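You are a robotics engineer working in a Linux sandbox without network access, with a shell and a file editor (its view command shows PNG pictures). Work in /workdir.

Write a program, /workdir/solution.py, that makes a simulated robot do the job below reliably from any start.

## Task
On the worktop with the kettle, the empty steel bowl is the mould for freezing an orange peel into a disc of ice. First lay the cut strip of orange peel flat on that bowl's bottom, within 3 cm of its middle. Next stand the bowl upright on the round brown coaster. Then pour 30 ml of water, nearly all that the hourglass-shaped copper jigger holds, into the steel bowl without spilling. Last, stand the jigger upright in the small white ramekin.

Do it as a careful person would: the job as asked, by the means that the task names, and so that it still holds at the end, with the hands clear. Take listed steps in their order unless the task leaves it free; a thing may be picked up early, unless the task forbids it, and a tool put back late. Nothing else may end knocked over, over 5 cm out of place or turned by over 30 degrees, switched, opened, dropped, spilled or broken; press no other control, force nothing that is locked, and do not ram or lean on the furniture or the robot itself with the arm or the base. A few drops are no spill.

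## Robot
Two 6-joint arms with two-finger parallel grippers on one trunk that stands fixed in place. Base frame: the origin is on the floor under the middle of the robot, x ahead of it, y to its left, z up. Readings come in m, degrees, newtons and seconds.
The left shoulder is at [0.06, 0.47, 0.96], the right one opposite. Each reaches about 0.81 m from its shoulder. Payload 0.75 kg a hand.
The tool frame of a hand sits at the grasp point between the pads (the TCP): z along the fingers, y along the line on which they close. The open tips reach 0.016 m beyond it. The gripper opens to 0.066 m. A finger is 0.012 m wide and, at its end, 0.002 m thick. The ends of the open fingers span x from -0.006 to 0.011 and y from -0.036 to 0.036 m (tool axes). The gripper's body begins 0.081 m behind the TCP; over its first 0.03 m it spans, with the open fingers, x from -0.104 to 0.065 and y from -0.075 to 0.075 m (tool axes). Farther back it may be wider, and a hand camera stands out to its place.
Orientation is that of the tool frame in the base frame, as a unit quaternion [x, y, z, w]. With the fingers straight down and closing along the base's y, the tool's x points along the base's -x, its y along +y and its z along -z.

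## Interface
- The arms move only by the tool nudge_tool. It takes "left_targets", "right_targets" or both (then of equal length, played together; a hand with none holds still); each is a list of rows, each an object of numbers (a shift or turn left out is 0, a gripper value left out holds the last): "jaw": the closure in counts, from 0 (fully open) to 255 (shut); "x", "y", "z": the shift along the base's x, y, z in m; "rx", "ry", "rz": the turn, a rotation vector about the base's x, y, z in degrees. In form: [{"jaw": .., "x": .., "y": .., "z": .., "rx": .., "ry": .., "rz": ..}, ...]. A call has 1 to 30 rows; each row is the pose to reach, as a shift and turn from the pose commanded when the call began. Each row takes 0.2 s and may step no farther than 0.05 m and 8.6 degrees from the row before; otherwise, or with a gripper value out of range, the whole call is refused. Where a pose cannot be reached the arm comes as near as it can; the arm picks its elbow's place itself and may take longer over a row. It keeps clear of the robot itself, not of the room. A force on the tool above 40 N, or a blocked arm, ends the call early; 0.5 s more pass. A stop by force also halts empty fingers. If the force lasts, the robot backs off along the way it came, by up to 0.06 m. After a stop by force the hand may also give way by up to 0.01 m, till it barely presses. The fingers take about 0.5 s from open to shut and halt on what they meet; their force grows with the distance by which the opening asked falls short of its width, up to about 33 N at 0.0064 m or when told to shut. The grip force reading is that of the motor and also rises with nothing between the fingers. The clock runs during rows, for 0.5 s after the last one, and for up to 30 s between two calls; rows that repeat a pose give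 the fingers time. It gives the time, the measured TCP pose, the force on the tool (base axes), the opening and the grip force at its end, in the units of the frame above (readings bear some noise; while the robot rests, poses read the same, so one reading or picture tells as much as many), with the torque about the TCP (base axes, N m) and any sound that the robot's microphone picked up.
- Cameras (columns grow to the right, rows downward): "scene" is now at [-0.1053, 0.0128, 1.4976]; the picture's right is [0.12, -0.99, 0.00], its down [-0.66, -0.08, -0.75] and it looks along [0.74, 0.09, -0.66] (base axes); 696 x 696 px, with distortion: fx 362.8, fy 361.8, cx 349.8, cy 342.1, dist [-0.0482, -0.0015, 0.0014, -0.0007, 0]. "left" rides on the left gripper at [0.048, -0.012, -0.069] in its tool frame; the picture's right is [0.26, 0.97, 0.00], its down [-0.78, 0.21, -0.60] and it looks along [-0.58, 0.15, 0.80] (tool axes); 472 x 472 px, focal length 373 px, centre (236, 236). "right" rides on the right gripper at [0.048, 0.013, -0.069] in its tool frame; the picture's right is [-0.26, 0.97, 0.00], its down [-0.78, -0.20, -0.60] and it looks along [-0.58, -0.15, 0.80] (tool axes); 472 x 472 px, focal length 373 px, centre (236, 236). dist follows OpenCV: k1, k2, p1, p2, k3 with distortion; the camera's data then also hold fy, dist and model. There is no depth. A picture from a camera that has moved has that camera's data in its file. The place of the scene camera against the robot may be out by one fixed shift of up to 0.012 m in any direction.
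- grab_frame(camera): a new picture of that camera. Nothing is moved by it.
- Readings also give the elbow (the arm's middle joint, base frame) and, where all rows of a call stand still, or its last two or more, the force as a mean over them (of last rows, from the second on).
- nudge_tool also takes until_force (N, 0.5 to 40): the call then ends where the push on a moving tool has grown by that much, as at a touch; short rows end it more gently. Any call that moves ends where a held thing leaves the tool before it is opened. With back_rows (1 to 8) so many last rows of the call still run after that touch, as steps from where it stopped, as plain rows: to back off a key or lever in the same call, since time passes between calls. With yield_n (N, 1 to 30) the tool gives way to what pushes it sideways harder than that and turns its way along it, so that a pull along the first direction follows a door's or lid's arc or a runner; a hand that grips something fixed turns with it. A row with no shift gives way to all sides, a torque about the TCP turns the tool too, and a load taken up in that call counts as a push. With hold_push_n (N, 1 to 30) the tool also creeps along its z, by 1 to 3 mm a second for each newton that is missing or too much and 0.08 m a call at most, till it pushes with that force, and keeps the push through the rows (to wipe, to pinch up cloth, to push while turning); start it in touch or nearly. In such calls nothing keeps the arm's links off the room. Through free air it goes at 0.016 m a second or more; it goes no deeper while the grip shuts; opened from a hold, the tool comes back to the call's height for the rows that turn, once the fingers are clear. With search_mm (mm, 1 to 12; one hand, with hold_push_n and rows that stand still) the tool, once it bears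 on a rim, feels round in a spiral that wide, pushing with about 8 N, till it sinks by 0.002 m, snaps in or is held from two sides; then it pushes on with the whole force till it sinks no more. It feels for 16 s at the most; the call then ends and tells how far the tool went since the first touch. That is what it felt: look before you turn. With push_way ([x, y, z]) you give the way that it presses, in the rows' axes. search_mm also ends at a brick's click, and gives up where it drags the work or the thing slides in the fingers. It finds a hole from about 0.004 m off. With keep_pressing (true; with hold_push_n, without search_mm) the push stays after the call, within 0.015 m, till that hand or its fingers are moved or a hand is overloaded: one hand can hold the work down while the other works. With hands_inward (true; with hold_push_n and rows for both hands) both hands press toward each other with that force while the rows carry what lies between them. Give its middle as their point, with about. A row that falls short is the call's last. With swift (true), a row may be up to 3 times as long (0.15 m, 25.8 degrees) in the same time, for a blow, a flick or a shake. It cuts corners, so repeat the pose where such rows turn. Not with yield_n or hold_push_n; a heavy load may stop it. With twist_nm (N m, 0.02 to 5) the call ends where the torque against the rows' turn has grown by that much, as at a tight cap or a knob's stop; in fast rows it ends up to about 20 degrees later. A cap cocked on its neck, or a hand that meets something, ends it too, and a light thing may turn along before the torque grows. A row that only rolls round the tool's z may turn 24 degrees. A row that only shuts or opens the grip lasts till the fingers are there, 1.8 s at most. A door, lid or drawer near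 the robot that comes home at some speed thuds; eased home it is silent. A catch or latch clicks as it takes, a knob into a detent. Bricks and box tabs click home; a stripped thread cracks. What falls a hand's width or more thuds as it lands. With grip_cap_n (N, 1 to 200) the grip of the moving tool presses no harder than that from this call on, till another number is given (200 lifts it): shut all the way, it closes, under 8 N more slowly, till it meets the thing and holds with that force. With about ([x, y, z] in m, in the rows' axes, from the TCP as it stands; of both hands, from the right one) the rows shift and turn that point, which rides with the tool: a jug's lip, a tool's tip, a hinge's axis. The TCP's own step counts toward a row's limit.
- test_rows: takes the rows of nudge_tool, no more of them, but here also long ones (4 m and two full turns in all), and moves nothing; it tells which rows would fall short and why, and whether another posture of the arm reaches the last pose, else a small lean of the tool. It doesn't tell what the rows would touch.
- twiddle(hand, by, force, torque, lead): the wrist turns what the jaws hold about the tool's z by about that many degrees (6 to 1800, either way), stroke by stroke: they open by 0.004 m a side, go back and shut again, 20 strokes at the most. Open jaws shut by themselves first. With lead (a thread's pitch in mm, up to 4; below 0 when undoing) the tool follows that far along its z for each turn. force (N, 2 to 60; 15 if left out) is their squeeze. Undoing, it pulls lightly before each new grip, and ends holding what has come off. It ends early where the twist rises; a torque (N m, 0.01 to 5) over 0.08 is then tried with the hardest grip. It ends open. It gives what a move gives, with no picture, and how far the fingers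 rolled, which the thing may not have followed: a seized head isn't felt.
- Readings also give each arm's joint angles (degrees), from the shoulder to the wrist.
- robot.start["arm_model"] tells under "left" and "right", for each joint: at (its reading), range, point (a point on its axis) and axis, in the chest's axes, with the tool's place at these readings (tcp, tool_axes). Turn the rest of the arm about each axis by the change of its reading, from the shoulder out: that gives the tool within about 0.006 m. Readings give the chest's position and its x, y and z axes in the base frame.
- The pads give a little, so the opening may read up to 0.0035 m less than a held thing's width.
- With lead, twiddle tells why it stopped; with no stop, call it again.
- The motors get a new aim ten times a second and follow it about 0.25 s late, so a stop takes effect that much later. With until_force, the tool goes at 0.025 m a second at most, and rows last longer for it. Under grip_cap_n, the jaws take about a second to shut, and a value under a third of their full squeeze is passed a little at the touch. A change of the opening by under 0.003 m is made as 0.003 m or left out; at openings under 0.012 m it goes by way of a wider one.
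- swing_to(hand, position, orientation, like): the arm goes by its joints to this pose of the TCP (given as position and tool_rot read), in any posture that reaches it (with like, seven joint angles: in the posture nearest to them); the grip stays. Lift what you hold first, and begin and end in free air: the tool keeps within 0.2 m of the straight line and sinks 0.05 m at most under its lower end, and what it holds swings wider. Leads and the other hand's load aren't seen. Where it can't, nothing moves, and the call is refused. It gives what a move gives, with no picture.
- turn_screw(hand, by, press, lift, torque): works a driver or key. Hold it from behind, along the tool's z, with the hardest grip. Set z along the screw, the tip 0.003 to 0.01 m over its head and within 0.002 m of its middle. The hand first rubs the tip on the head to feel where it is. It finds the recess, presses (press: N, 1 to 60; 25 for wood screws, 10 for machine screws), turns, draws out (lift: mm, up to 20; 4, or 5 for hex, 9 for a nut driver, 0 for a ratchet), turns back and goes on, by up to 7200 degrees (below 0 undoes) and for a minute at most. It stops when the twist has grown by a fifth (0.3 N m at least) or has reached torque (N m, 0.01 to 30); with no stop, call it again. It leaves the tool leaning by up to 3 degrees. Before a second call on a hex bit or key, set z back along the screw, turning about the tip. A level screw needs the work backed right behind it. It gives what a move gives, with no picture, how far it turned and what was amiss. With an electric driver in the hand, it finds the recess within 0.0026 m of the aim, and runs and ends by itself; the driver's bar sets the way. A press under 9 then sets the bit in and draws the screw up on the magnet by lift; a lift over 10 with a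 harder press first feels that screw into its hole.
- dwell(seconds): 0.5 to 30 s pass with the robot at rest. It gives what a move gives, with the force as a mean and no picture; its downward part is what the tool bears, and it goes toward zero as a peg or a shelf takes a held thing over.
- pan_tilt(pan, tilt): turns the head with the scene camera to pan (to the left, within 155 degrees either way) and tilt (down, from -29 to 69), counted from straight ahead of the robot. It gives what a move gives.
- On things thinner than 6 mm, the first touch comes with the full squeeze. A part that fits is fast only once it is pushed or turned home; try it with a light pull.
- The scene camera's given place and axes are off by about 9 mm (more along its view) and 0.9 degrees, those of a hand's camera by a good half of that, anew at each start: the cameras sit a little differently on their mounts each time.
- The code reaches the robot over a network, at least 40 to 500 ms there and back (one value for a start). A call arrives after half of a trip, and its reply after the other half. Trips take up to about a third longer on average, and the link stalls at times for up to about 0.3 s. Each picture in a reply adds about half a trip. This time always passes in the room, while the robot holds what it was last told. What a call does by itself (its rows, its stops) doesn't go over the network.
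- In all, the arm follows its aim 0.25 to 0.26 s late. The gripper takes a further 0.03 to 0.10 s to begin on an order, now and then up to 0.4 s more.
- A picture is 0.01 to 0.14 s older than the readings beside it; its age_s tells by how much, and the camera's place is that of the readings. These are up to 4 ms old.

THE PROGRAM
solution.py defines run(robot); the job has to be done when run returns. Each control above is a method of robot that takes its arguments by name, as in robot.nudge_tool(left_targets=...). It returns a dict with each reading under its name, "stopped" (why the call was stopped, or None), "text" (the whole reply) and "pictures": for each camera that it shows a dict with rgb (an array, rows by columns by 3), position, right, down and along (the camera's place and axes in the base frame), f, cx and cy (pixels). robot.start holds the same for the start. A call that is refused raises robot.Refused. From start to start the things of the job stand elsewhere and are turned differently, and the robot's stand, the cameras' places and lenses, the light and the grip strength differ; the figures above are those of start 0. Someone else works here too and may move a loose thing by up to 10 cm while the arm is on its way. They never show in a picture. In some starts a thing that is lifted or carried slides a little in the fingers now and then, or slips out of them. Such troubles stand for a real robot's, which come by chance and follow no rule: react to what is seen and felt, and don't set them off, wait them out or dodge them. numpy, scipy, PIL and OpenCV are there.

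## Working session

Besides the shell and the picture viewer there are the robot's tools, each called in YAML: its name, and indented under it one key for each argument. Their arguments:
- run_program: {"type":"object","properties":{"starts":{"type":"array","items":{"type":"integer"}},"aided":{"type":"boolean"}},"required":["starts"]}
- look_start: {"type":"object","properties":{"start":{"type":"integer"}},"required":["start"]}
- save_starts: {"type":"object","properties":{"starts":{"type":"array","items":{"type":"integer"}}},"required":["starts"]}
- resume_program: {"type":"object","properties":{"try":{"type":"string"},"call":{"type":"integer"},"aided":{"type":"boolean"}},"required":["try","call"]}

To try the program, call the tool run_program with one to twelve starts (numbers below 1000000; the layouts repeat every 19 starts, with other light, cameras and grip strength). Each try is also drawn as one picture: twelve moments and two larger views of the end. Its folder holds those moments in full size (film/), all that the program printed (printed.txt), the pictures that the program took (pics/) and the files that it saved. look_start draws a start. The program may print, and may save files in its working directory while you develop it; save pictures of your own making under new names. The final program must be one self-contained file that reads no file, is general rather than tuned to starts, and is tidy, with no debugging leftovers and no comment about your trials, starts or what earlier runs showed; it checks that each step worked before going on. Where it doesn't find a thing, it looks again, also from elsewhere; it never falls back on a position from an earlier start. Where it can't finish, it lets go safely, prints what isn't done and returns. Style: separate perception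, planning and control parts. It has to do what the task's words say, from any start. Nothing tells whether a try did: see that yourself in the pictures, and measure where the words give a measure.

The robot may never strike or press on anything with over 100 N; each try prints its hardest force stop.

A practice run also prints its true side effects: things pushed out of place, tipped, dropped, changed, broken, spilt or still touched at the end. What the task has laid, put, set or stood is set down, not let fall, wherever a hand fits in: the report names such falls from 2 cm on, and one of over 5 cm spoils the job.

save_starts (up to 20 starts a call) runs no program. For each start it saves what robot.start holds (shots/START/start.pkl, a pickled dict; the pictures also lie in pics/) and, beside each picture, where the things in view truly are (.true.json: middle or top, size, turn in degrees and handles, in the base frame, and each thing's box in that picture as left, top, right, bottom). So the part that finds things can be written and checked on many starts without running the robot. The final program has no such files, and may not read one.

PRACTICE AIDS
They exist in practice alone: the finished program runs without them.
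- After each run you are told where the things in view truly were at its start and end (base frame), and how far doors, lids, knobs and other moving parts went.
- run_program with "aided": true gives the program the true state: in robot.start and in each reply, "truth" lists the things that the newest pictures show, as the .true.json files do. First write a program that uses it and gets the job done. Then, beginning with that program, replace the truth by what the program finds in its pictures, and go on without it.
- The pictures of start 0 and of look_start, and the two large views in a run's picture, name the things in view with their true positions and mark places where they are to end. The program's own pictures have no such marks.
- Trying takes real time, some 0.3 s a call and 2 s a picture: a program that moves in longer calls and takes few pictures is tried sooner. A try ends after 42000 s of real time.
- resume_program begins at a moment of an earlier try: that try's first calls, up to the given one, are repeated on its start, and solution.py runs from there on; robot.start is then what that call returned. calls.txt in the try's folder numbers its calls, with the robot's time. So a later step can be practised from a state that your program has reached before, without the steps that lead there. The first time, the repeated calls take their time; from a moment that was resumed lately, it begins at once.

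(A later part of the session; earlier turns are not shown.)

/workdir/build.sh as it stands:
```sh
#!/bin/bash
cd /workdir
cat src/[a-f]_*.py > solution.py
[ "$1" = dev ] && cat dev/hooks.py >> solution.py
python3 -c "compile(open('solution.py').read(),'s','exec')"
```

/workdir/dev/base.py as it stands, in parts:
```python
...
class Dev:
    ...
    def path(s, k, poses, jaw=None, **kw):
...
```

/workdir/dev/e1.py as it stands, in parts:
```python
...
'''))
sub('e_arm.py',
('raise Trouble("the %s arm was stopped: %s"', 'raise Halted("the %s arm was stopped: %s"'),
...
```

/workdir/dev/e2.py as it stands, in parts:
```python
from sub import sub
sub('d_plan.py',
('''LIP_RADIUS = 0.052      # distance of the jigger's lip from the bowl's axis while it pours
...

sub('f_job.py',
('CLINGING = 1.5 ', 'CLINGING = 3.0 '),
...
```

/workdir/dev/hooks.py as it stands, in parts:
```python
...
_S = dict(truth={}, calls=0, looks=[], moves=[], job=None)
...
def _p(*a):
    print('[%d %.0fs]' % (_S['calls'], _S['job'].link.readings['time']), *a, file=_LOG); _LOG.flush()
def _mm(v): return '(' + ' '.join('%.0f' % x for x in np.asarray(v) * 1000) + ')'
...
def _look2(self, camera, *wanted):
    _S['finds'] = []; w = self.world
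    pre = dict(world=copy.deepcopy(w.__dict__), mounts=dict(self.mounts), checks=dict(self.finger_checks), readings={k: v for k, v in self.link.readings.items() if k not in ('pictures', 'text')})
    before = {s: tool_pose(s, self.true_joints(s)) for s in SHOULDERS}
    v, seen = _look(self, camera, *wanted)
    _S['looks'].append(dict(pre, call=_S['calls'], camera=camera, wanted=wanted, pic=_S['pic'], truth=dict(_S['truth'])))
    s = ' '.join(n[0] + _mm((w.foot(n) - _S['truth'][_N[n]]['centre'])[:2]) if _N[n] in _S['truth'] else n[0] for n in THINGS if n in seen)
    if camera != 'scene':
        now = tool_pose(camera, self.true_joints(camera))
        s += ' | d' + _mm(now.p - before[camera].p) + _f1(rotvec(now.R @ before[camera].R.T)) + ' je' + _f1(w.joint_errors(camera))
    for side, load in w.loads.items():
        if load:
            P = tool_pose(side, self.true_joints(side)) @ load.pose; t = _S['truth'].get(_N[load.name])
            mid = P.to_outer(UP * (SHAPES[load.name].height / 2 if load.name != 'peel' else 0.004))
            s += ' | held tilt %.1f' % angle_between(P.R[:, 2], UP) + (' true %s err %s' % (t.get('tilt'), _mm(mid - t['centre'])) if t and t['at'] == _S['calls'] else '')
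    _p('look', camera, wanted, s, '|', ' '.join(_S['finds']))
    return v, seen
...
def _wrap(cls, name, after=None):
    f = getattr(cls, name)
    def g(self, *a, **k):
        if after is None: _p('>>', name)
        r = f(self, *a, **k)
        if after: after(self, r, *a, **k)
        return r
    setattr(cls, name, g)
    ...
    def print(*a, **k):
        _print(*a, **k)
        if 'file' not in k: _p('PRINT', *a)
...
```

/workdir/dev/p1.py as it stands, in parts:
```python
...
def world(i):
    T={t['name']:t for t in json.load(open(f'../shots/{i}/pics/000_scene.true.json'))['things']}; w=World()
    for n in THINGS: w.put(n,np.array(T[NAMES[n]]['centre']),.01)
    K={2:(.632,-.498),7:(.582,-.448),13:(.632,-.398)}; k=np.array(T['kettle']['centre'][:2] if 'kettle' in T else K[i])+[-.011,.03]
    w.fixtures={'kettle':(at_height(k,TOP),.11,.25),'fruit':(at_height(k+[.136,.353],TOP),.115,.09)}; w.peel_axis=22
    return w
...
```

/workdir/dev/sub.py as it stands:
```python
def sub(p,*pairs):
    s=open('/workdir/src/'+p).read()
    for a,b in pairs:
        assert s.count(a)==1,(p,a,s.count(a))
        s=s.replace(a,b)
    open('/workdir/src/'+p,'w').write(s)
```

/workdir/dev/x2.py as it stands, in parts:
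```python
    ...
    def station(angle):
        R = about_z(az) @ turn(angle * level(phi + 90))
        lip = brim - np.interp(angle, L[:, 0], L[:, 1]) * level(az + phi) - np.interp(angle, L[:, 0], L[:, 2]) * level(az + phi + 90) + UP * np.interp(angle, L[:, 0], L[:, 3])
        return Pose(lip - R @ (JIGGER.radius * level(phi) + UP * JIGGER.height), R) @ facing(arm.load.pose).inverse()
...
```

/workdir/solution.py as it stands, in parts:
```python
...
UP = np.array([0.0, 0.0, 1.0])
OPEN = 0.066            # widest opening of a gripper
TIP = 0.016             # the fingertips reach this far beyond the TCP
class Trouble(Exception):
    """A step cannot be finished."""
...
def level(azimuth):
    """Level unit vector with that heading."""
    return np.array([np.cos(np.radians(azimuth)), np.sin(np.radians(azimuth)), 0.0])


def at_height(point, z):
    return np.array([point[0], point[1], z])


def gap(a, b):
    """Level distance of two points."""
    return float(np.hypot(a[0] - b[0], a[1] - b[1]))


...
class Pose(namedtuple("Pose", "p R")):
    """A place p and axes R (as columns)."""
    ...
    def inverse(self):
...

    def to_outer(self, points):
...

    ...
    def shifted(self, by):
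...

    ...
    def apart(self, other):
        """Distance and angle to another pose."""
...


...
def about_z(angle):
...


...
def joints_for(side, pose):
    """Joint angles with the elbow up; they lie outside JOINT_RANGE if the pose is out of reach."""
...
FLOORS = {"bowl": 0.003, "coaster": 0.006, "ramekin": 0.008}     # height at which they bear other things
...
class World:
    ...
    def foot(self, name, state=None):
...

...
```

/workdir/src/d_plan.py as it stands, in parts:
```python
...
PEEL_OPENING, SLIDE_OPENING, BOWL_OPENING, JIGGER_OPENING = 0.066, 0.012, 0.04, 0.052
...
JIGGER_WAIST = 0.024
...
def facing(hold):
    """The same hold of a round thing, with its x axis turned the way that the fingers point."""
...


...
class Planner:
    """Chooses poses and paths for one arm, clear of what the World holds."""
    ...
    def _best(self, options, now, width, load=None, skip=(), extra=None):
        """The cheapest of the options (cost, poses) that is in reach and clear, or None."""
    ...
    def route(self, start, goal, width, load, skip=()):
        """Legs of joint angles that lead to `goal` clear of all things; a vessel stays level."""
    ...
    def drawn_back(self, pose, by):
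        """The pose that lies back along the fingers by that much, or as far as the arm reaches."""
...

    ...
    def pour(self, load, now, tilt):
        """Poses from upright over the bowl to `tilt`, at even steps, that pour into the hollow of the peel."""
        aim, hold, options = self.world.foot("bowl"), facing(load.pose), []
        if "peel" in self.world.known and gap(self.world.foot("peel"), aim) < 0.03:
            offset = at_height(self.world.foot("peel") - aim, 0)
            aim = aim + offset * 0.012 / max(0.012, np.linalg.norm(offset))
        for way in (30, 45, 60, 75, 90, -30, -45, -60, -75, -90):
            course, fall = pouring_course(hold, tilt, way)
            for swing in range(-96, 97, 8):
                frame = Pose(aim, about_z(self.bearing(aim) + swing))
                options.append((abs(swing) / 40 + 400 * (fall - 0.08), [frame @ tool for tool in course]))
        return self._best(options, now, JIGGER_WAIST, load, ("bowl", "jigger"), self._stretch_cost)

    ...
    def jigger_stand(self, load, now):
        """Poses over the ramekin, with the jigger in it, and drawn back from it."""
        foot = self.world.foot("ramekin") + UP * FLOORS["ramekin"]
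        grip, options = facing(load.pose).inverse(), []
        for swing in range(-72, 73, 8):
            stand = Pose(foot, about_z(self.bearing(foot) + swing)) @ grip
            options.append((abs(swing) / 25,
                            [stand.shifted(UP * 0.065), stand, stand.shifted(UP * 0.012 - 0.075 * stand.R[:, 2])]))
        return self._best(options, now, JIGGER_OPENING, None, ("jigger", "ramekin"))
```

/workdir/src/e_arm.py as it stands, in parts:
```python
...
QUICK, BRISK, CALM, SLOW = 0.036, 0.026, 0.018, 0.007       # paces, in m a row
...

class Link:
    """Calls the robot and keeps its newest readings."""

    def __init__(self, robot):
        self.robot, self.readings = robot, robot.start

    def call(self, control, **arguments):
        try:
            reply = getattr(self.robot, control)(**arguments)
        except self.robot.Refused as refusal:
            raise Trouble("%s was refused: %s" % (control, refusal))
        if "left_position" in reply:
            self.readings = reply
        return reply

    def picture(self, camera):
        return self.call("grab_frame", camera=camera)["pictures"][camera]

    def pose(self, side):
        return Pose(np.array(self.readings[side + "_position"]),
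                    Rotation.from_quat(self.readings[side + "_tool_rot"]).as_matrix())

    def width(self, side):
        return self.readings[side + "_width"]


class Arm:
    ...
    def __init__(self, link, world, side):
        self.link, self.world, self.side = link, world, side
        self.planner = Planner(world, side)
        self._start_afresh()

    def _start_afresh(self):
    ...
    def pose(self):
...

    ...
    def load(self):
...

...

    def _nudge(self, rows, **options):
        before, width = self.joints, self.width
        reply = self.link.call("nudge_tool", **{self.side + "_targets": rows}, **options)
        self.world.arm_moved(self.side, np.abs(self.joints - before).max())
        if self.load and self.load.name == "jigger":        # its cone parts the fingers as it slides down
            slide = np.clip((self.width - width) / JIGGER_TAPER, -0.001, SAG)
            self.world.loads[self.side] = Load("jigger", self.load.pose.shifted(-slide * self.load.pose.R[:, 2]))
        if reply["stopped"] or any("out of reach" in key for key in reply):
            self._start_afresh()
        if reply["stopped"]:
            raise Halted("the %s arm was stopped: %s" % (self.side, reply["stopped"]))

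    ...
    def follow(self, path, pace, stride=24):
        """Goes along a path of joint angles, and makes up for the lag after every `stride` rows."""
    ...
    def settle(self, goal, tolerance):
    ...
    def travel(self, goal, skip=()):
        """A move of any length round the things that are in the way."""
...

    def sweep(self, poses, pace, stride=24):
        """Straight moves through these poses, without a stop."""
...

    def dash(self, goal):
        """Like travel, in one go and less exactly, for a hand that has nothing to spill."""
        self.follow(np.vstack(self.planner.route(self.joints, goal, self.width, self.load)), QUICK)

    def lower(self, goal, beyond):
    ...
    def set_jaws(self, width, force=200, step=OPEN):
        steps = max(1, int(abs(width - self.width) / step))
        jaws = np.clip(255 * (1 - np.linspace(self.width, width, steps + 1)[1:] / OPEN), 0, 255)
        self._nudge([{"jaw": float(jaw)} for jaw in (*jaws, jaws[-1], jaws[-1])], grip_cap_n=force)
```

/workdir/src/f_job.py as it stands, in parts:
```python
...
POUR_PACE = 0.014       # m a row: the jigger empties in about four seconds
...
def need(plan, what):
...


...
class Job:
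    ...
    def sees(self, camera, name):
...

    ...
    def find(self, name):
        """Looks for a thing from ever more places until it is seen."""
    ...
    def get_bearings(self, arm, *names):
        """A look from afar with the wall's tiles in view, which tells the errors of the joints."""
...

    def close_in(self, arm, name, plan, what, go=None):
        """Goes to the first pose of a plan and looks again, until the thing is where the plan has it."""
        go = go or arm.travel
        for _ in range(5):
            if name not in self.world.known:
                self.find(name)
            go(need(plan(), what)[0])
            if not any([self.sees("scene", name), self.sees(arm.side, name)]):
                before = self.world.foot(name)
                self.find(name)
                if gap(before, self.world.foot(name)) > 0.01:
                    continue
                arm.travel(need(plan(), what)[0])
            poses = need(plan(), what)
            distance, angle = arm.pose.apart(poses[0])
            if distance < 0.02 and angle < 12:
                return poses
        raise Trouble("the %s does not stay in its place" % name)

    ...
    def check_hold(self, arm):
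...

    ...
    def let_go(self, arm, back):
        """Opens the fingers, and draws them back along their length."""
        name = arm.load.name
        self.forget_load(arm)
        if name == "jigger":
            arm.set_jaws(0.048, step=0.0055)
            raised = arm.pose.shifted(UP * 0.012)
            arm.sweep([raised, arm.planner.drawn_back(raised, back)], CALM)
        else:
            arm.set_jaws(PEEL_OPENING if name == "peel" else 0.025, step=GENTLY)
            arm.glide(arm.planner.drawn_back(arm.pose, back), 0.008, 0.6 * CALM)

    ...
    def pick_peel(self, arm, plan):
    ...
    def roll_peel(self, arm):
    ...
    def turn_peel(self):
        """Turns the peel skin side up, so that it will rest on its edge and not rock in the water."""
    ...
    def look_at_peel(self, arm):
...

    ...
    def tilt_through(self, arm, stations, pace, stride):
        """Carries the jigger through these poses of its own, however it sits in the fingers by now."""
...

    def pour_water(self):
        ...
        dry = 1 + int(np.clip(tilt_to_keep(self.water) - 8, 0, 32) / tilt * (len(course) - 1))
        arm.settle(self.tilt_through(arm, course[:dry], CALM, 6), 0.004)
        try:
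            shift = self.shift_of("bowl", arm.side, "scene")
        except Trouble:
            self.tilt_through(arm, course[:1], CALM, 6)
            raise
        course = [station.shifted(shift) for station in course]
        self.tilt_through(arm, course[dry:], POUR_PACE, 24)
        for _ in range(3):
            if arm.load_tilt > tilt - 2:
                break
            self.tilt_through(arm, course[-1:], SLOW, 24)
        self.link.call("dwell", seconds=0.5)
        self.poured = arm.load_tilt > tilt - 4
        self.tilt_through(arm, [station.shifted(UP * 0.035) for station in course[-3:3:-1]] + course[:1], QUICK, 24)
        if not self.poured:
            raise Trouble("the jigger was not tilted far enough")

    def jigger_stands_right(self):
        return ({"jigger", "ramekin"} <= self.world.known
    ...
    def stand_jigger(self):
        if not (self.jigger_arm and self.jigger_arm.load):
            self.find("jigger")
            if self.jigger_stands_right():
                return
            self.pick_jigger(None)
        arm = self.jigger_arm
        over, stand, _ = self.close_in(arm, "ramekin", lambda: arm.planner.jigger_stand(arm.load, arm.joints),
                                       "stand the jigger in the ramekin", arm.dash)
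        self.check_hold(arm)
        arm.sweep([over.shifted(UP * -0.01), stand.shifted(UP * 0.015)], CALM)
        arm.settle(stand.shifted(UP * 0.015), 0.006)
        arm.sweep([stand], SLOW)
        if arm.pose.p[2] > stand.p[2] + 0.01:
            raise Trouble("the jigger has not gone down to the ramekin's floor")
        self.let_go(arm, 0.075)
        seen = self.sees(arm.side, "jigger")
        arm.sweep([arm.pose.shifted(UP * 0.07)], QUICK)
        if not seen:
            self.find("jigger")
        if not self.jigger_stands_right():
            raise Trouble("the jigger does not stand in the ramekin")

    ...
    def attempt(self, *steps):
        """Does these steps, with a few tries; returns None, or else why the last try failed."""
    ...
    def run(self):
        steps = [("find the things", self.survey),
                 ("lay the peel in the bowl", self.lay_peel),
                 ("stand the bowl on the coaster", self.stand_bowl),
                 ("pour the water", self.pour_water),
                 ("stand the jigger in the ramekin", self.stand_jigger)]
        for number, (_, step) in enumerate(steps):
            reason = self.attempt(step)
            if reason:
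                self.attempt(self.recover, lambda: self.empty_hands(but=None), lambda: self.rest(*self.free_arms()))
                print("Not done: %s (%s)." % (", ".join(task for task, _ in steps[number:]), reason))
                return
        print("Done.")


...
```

```bash
cd /workdir/dev; grep -A22 ">> stand_jigger" ../runs/038_start40[1-4]/dev.txt | cut -d/ -f3- | sed 's/dev.txt//' | cut -c1-190 | head -80
```

```text
038_start401/:[172 281s] >> stand_jigger
038_start401/-[173 284s]    dash right [ 0.539 -0.25   1.036] err (-2 -1 9)
038_start401/-[174 284s] look scene ('ramekin',) p b r | held tilt 1.2 | b:0.62/0.95/1.00 r:0.36/0.68/0.85
038_start401/-[175 284s] look right ('ramekin',)  | d(0 -1 -1)(-0.0 0.2 -0.3) je(0.1 0.1 -0.3 -1.8 -0.1 -2.8) | held tilt 1.0 | rW:0.13/0.63/0.12
038_start401/-[176 288s]    sweep right [ 0.538 -0.25   0.987] err (-2 -2 -1) [0.4, -0.2, 3.6]
038_start401/-[177 289s]    sweep right [ 0.538 -0.25   0.972] err (0 0 2) [0.4, -0.9, 6.1]
038_start401/-[177 289s] >> let_go
038_start401/-[177 289s]    put jigger [ 0.537 -0.251  0.92 ] was None
038_start401/-[178 292s]    jaws (0.048,) 0.0476 0.0
038_start401/-[179 295s]    sweep right [ 0.495 -0.298  1.021] err (4 2 1) [15.9, 4.3, -2.8]
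038_start401/-[180 295s] look right ('jigger',) j r | d(-1 -0 -2)(-0.2 0.2 0.0) je(0.1 0.1 -0.2 -1.9 -0.0 -2.9) | j:0.42/0.87/0.74 r:0.26/0.54/0.41
038_start401/-[181 298s]    sweep right [ 0.498 -0.297  1.09 ] err (-0 1 -0) [1.0, 1.5, -8.0]
038_start401/-[181 298s] PRINT Done.
--
038_start402/:[151 227s] >> stand_jigger
038_start402/-[152 231s]    dash right [ 0.528 -0.141  1.04 ] err (-2 -0 18)
038_start402/-[153 231s] look scene ('ramekin',) p b r | held tilt 2.1 | b:0.46/0.88/1.00 r:0.35/0.80/0.48
038_start402/-[154 231s] look right ('ramekin',)  | d(0 -0 0)(-0.0 -0.1 -0.0) je(-0.6 -0.1 -0.3 3.3 -3.0 -1.2) | held tilt 1.7 | rW:-
038_start402/-[155 234s]    sweep right [ 0.527 -0.14   0.991] err (-2 -2 2) [2.6, 1.9, 5.1]
038_start402/-[156 236s]    sweep right [ 0.527 -0.14   0.976] err (-0 0 3) [-0.2, -0.2, 6.7]
038_start402/-[156 236s] >> let_go
038_start402/-[156 236s]    put jigger [ 0.526 -0.14   0.922] was None
038_start402/-[157 238s]    jaws (0.048,) 0.0483 0.1
038_start402/-[158 240s]    sweep right [ 0.46  -0.154  1.016] err (2 -0 -8) [11.8, 11.5, -3.9]
038_start402/-[159 240s] look right ('jigger',) j r | d(-0 -0 -2)(0.2 0.4 -0.1) je(-0.6 0.0 -0.2 3.5 -3.2 -1.0) | j:0.39/0.84/0.70 r:0.28/0.66/0.32
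038_start402/-[160 242s]    sweep right [ 0.461 -0.155  1.075] err (-2 2 2) [1.8, -1.0, -8.9]
038_start402/-[160 242s] PRINT Done.
--
038_start403/:[234 326s] >> stand_jigger
038_start403/-[235 328s]    dash right [ 0.517 -0.127  1.034] err (-1 -2 12)
038_start403/-[236 328s] look scene ('ramekin',) p b r | held tilt 1.2 | b:0.48/0.89/1.00 r:0.29/0.75/0.55
038_start403/-[237 328s] look right ('ramekin',)  | d(0 0 1)(0.0 -0.2 0.1) je(-0.0 0.2 -0.3 -2.1 1.8 2.6) | held tilt 1.9 | rW:0.14/0.67/0.15
038_start403/-[238 332s]    sweep right [ 0.519 -0.127  0.984] err (-1 1 3) [0.7, 0.7, 4.0]
038_start403/-[239 333s]    sweep right [ 0.519 -0.127  0.969] err (1 -0 2) [-1.5, 1.3, 4.9]
038_start403/-[239 333s] >> let_go
038_start403/-[239 333s]    put jigger [ 0.515 -0.128  0.92 ] was None
038_start403/-[240 336s]    jaws (0.048,) 0.048 0.1
038_start403/-[241 337s]    sweep right [ 0.459 -0.15   1.021] err (2 -1 -6) [11.0, 10.9, -3.4]
038_start403/-[242 337s] look right ('jigger',) b j r | d(0 -0 -1)(0.1 0.2 -0.1) je(-0.1 0.2 -0.2 -1.9 1.8 2.7) | j:0.33/0.79/0.83 r:0.37/0.83/0.56 b:0.22/0.95/0.31
038_start403/-[243 339s]    sweep right [ 0.46  -0.151  1.084] err (-1 1 -0) [2.2, 0.0, -7.1]
038_start403/-[243 339s] PRINT Done.
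--
038_start404/:[145 176s] >> stand_jigger
038_start404/-[146 180s]    dash right [ 0.532 -0.122  1.033] err (-2 1 7)
038_start404/-[147 180s] look scene ('ramekin',) p b r | held tilt 0.6 | b:0.52/0.83/1.00 r:0.26/0.68/0.45
038_start404/-[148 180s] look right ('ramekin',)  | d(0 0 1)(-0.0 -0.2 0.2) je(-0.4 -0.2 -0.0 -1.2 2.0 -3.0) | held tilt 0.9 | rW:0.13/0.38/0.26
038_start404/-[149 182s]    sweep right [ 0.532 -0.123  0.984] err (-0 -3 -2) [-0.7, 2.3, 5.1]
038_start404/-[150 183s]    sweep right [ 0.532 -0.123  0.969] err (1 -1 4) [-0.7, -4.5, 7.1]
038_start404/-[150 183s] >> let_go
038_start404/-[150 183s]    put jigger [ 0.533 -0.124  0.923] was None
038_start404/-[151 185s]    jaws (0.048,) 0.0484 0.0
038_start404/-[152 187s]    sweep right [ 0.468 -0.135  1.017] err (2 0 -5) [12.1, 12.4, -4.7]
038_start404/-[153 187s] look right ('jigger',) j r | d(-1 0 -4)(-0.1 0.5 -0.1) je(-0.4 0.1 0.1 -0.8 1.9 -2.9) | j:0.23/0.59/0.86 r:0.28/0.61/0.58
038_start404/-[154 188s]    sweep right [ 0.47  -0.135  1.078] err (-1 -0 -1) [3.1, 1.0, -8.0]
038_start404/-[154 188s] PRINT Done.
```

```bash
cd /workdir/dev; python3 - <<'E'
from sub import sub
sub('d_plan.py',
 ('''at even steps, that pour into the hollow of the peel."""
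        aim, hold, options = self.world.foot("bowl"), facing(load.pose), []
        if "peel" in self.world.known and gap(self.world.foot("peel"), aim) < 0.03:
            offset = at_height(self.world.foot("peel") - aim, 0)
            aim = aim + offset * 0.012 / max(0.012, np.linalg.norm(offset))
''', '''at even steps, that pour into its middle."""
        aim, hold, options = self.world.foot("bowl"), facing(load.pose), []
'''),
 ('''        foot = self.world.foot("ramekin") + UP * FLOORS["ramekin"]
        grip, options = facing(load.pose).inverse(), []
        for swing in range(-72, 73, 8):
            stand = Pose(foot, about_z(self.bearing(foot) + swing)) @ grip
            options.append((abs(swing) / 25,
                            [stand.shifted(UP * 0.065), stand, stand.shifted(UP * 0.012 - 0.075 * stand.R[:, 2])]))
        return self._best(options, now, JIGGER_OPENING, None, ("jigger", "ramekin"))
''', '''        foot = self.world.foot("ramekin") + UP * FLOORS["ramekin"]
        grip, bearing, options = facing(load.pose).inverse(), self.bearing(foot), []
        for swing, short in itertools.product(range(-72, 73, 8), (0, 0.006)):
            stand = Pose(foot - short * level(bearing), about_z(bearing + swing)) @ grip
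            options.append((abs(swing) / 25 + 300 * short,
                            [stand.shifted(UP * 0.065), stand, stand.shifted(UP * 0.012 - 0.09 * stand.R[:, 2])]))
        return self._best(options, now, JIGGER_OPENING, None, ("jigger", "ramekin"), self._stretch_cost)

    def way_on(self, load, course):
        """Joint angles that right the jigger after a pouring course, on the way to the ramekin if there is one."""
        back = [joints_for(self.side, pose.shifted(UP * 0.035)) for pose in course[-3:3:-1]]
        stand = "ramekin" in self.world.known and self.jigger_stand(load, back[-1])
        if stand:
            with suppress(Trouble):
                return np.vstack(back[:3] + self.route(back[3], stand.poses[0], JIGGER_WAIST, load))
        return np.array(back + [joints_for(self.side, course[0])])
'''))
sub('e_arm.py',
 ('''        self.planner = Planner(world, side)
''', '''        self.planner = Planner(world, side)
        self.queued = []        # rows for the fingers that go before the next move
'''),
 ('''    def _nudge(self, rows, **options):
        before, width = self.joints, self.width
''', '''    def is_near(self, goal):
        return gap(self.pose.p, goal.p) < 0.018 and np.less(self.pose.apart(goal), (0.028, 12)).all()

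    def _nudge(self, rows, **options):
        before, width = self.joints, self.width
        rows, self.queued = self.queued + rows, []
'''),
 ('''        self.follow(np.vstack(self.planner.route(self.joints, goal, self.width, self.load)), QUICK)
''', '''        if not self.is_near(goal):
            self.follow(np.vstack(self.planner.route(self.joints, goal, self.width, self.load)), QUICK)
'''),
 ('''        jaws = np.clip(255 * (1 - np.linspace(self.width, width, steps + 1)[1:] / OPEN), 0, 255)
        self._nudge([{"jaw": float(jaw)} for jaw in (*jaws, jaws[-1], jaws[-1])], grip_cap_n=force)
''', '''        self._nudge(jaw_rows([*np.linspace(self.width, width, steps + 1)[1:], width, width]), grip_cap_n=force)

    def open_and_sweep(self, widths, poses, pace):
        self.queued = jaw_rows(widths)
        self.sweep(poses, pace)
'''),
 ('''

class Link:''', '''

def jaw_rows(widths):
    return [{"jaw": float(np.clip(255 * (1 - width / OPEN), 0, 255))} for width in widths]


class Link:'''))
sub('f_job.py',
 ('''    def close_in(self, arm, name, plan, what, go=None):
        """Goes to the first pose of a plan and looks again, until the thing is where the plan has it."""
        go = go or arm.travel
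''', '''    def close_in(self, arm, name, plan, what, roughly=False):
        """Goes to the first pose of a plan and looks again, until the thing is where the plan has it."""
        go = arm.dash if roughly else arm.travel
'''),
 ('''            if not any([self.sees("scene", name), self.sees(arm.side, name)]):
''', '''            seen = self.sees("scene", name)
            if not (seen and roughly):
                seen |= self.sees(arm.side, name)
            if not seen:
'''),
 ('''                arm.travel(need(plan(), what)[0])
            poses = need(plan(), what)
            distance, angle = arm.pose.apart(poses[0])
            if distance < 0.02 and angle < 12:
''', '''                go(need(plan(), what)[0])
            poses = need(plan(), what)
            if arm.is_near(poses[0]):
'''),
 ('''            arm.set_jaws(0.048, step=0.0055)
            raised = arm.pose.shifted(UP * 0.012)
            arm.sweep([raised, arm.planner.drawn_back(raised, back)], CALM)
''', '''            raised = arm.pose.shifted(UP * 0.012)
            arm.open_and_sweep([arm.width + 0.005, JIGGER_OPENING, JIGGER_OPENING],
                               [raised, arm.planner.drawn_back(raised, back)], CALM)
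'''),
 ('''        self.tilt_through(arm, course[dry:], POUR_PACE, 24)
''', '''        way_on = arm.planner.way_on(arm.load, [station @ facing(arm.load.pose).inverse() for station in course])
        self.tilt_through(arm, course[dry:], POUR_PACE, 24)
'''),
 ('''        self.link.call("dwell", seconds=0.5)
        self.poured = arm.load_tilt > tilt - 4
        self.tilt_through(arm, [station.shifted(UP * 0.035) for station in course[-3:3:-1]] + course[:1], QUICK, 24)
        if not self.poured:
            raise Trouble("the jigger was not tilted far enough")
''', '''        self.poured = arm.load_tilt > tilt - 4
        if not self.poured:
            self.tilt_through(arm, course[::-1], CALM, 24)
            raise Trouble("the jigger was not tilted far enough")
        arm.follow(np.vstack([arm.joints, way_on]), QUICK)
'''),
 ('''"stand the jigger in the ramekin", arm.dash)
        self.check_hold(arm)
        arm.sweep([over.shifted(UP * -0.01), stand.shifted(UP * 0.015)], CALM)
        arm.settle(stand.shifted(UP * 0.015), 0.006)
        arm.sweep([stand], SLOW)
        if arm.pose.p[2] > stand.p[2] + 0.01:
            raise Trouble("the jigger has not gone down to the ramekin's floor")
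        self.let_go(arm, 0.075)
        seen = self.sees(arm.side, "jigger")
        arm.sweep([arm.pose.shifted(UP * 0.07)], QUICK)
        if not seen:
            self.find("jigger")
''', '''"stand the jigger in the ramekin", roughly=True)
        self.check_hold(arm)
        arm.sweep([over.shifted(UP * -0.01), stand], 0.6 * CALM)
        for _ in range(3):
            if arm.pose.p[2] > stand.p[2] + 0.006:
                arm.sweep([stand], SLOW)
        if arm.pose.p[2] > stand.p[2] + 0.012:
            raise Trouble("the jigger has not gone down to the ramekin's floor")
        self.let_go(arm, 0.1)
        if not self.sees(arm.side, "jigger"):
            self.find("jigger")
'''),
 ('''                 ("lay the peel in the bowl", self.lay_peel),
''', '''                 ("turn the peel over", lambda: self.attempt(self.turn_peel)),      # the job goes on without it
                 ("lay the peel in the bowl", self.lay_peel),
'''))
E
cat > x15.py <<'E'

def _peel(job):
    job.link.call('grab_frame', camera='scene'); t = _S['truth'].get('orange peel')
    if t: _p('PEEL', t['centre'], t['corners'], t['top_z'], 'tip', job.arms['left'].pose.to_outer(UP * TIP).round(3), 'old' if t['at'] != _S['calls'] else '')
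_wrap(Arm, 'sweep', lambda s, r, poses, *a, **k: (_p('   sweep', s.side, poses[-1].p.round(3), 'err', _mm(s.pose.p - poses[-1].p), s.link.readings[s.side + '_ft_force']), _peel(_S['job']), s.link.picture('left')))
_wrap(Job, 'roll_peel')
def _job(job):
    job.attempt(job.survey); out = []
    arm = job.arms['left']
    job.get_bearings(arm, 'peel', 'bowl', 'coaster'); job.look_at_peel(arm)
    global ATTEMPTS
    ATTEMPTS = 3
    for k in range(4):
        before = job.world.skin_up
        def once():
            if not arm.load: job.pick_peel(arm, arm.planner.peel_pick_aslant)
            job.roll_peel(arm); job.look_at_peel(arm)
        r = job.attempt(once); _peel(job)
        out.append('%d>%d%s' % (before, job.world.skin_up, '!' if r else ''))
    print('rolls', out)
Job.run = _job
E
sed -i "s/_S\['looks'\].append(dict(pre, call=_S\['calls'\], camera=camera, wanted=wanted, pic=_S\['pic'\]/_S['looks'].append(dict(pre, call=_S['calls'], camera=camera, wanted=wanted, pic=_S['pic']/" hooks.py
cd ..; ./build.sh dev; cat dev/x12.py >> solution.py
cat > dev/m12.py <<'E'
import sys; sys.path.insert(0, '/workdir/dev')
from mock import *
for run in ('038_start401', '038_start402', '038_start404','038_start405','038_start406','038_start407'):
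    G, Robot = load(run, lambda L: [l for l in L if any(x and x.name == 'jigger' for x in l['world']['loads'].values())][0])
    G['DEAD_BAND'] = np.zeros(6); r = Robot(); job = G['_S']['job'] = G['Job'](r)
    job.eyes.look = lambda *a: (None, set(G['THINGS']))
    try:
        job.pour_water(); job.stand_jigger()
    except Exception as e:
        import traceback; print(run, 'EXC', traceback.format_exc()[-600:])
    print(run, job.jigger_arm.side)
print(open('dev.txt').read())
G, Robot = load(run, lambda L: L[5])
G['DEAD_BAND'] = np.zeros(6); r = Robot(); job = G['_S']['job'] = G['Job'](r)
job.eyes.look = lambda *a: (None, set(G['THINGS'])); job.holds = lambda *a: True
try: job.turn_peel()
except Exception as e:
    import traceback; print(run, 'EXC', traceback.format_exc()[-600:])
print(open('dev.txt').read())
E
python3 dev/m12.py
```

```text
ending took 9.4
038_start401 right
ending took 9.4
038_start402 right
ending took 9.4
038_start404 right
ending took 9.0
038_start405 right
ending took 8.8
038_start406 right
ending took 9.6
038_start407 right
[0 201s] >> pour_water
[3 206s]    travel right [0.485 0.058 1.063] err (-0 -0 0) q [ 57.  35.  56. -35.  39.  42.]
[5 209s] tilt_through 0.018 took 3.0 tilt 26.3
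[6 214s] tilt_through 0.014 took 5.2 tilt 79.0
[6 214s] LIPS (-13 7 167) (-13 7 156) (-13 7 136) (-13 7 116) (-13 7 103) (-13 7 95) (-13 7 86) (-13 7 83) heading -28 peel (1 11 3) 34.0
[7 219s] >> stand_jigger
[7 219s]    dash right [ 0.555 -0.202  1.04 ] err (-0 -0 0)
[8 221s]    sweep right [ 0.555 -0.202  0.975] err (-0 -0 0) [1.7, 0.2, -9.4]
[8 221s] >> let_go
[8 221s]    put jigger [ 0.553 -0.202  0.918] was None
[9 224s]    sweep right [ 0.475 -0.174  1.04 ] err (-0 -0 0) [1.7, 0.2, -9.4]

038_start407 EXC Traceback (most recent call last):
  File "/workdir/dev/m12.py", line 16, in <module>
    try: job.turn_peel()
         ~~~~~~~~~~~~~^^
  File "<string>", line 1769, in turn_peel
sol.Trouble: the peel has not turned over

[1 26s]    jaws (0.066,) 0.066 0.0
[3 30s]    travel left [0.268 0.281 1.136] err (-0 0 -0) q [-45. -31. 109.   4.  75.  -9.]
[4 31s]    jaws (0.066,) 0.066 0.0
[5 33s]    travel left [0.288 0.161 1.022] err (-0 0 -0) q [-54.   2.  95.   0.  78.  -2.]
[5 33s] >> pick_peel
[6 35s]    jaws (0.066,) 0.066 0.0
[9 42s]    travel left [0.316 0.117 0.974] err (-0 0 0) q [-70.  16.  94.  39.  76.  76.]
[10 43s]    glide left [0.316 0.117 0.959] err (-0 0 0) 0.0
[11 44s]    glide left [0.316 0.117 0.936] err (-0 0 0) 0.0
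[19 51s]    lower False err (-0 0 -12)
[20 52s]    jaws (np.float64(0.03506829170086702), 7) 0.03506829170086702 0.0
[21 53s]    glide left [0.316 0.117 0.937] err (-0 0 0) 0.0
[24 59s]    travel left [0.342 0.112 0.976] err (-0 0 -0) q [-51.  20.  79.  -2.  81.  84.]
[30 67s]    sweep left [0.352 0.122 0.967] err (-0 0 0) [-11.1, 13.6, -6.6]
[37 75s]    sweep left [0.388 0.158 0.936] err (-0 0 0) [-11.1, 13.6, -6.6]
[37 75s]    put peel [0.38  0.15  0.925] was None
[38 78s]    jaws (0.066,) 0.066 0.0
[39 79s]    glide left [0.388 0.158 0.996] err (-0 0 0) 0.0
[40 81s]    jaws (0.066,) 0.066 0.0
[43 87s]    travel left [0.331 0.182 1.022] err (-0 0 -0) q [-47.   4.  93.   0.  78.  -2.]
```

```bash
cd /workdir; ./build.sh dev; cat dev/x15.py >> solution.py; python3 -c "compile(open('solution.py').read(),'s','exec')"
```

```text
(no output)
```

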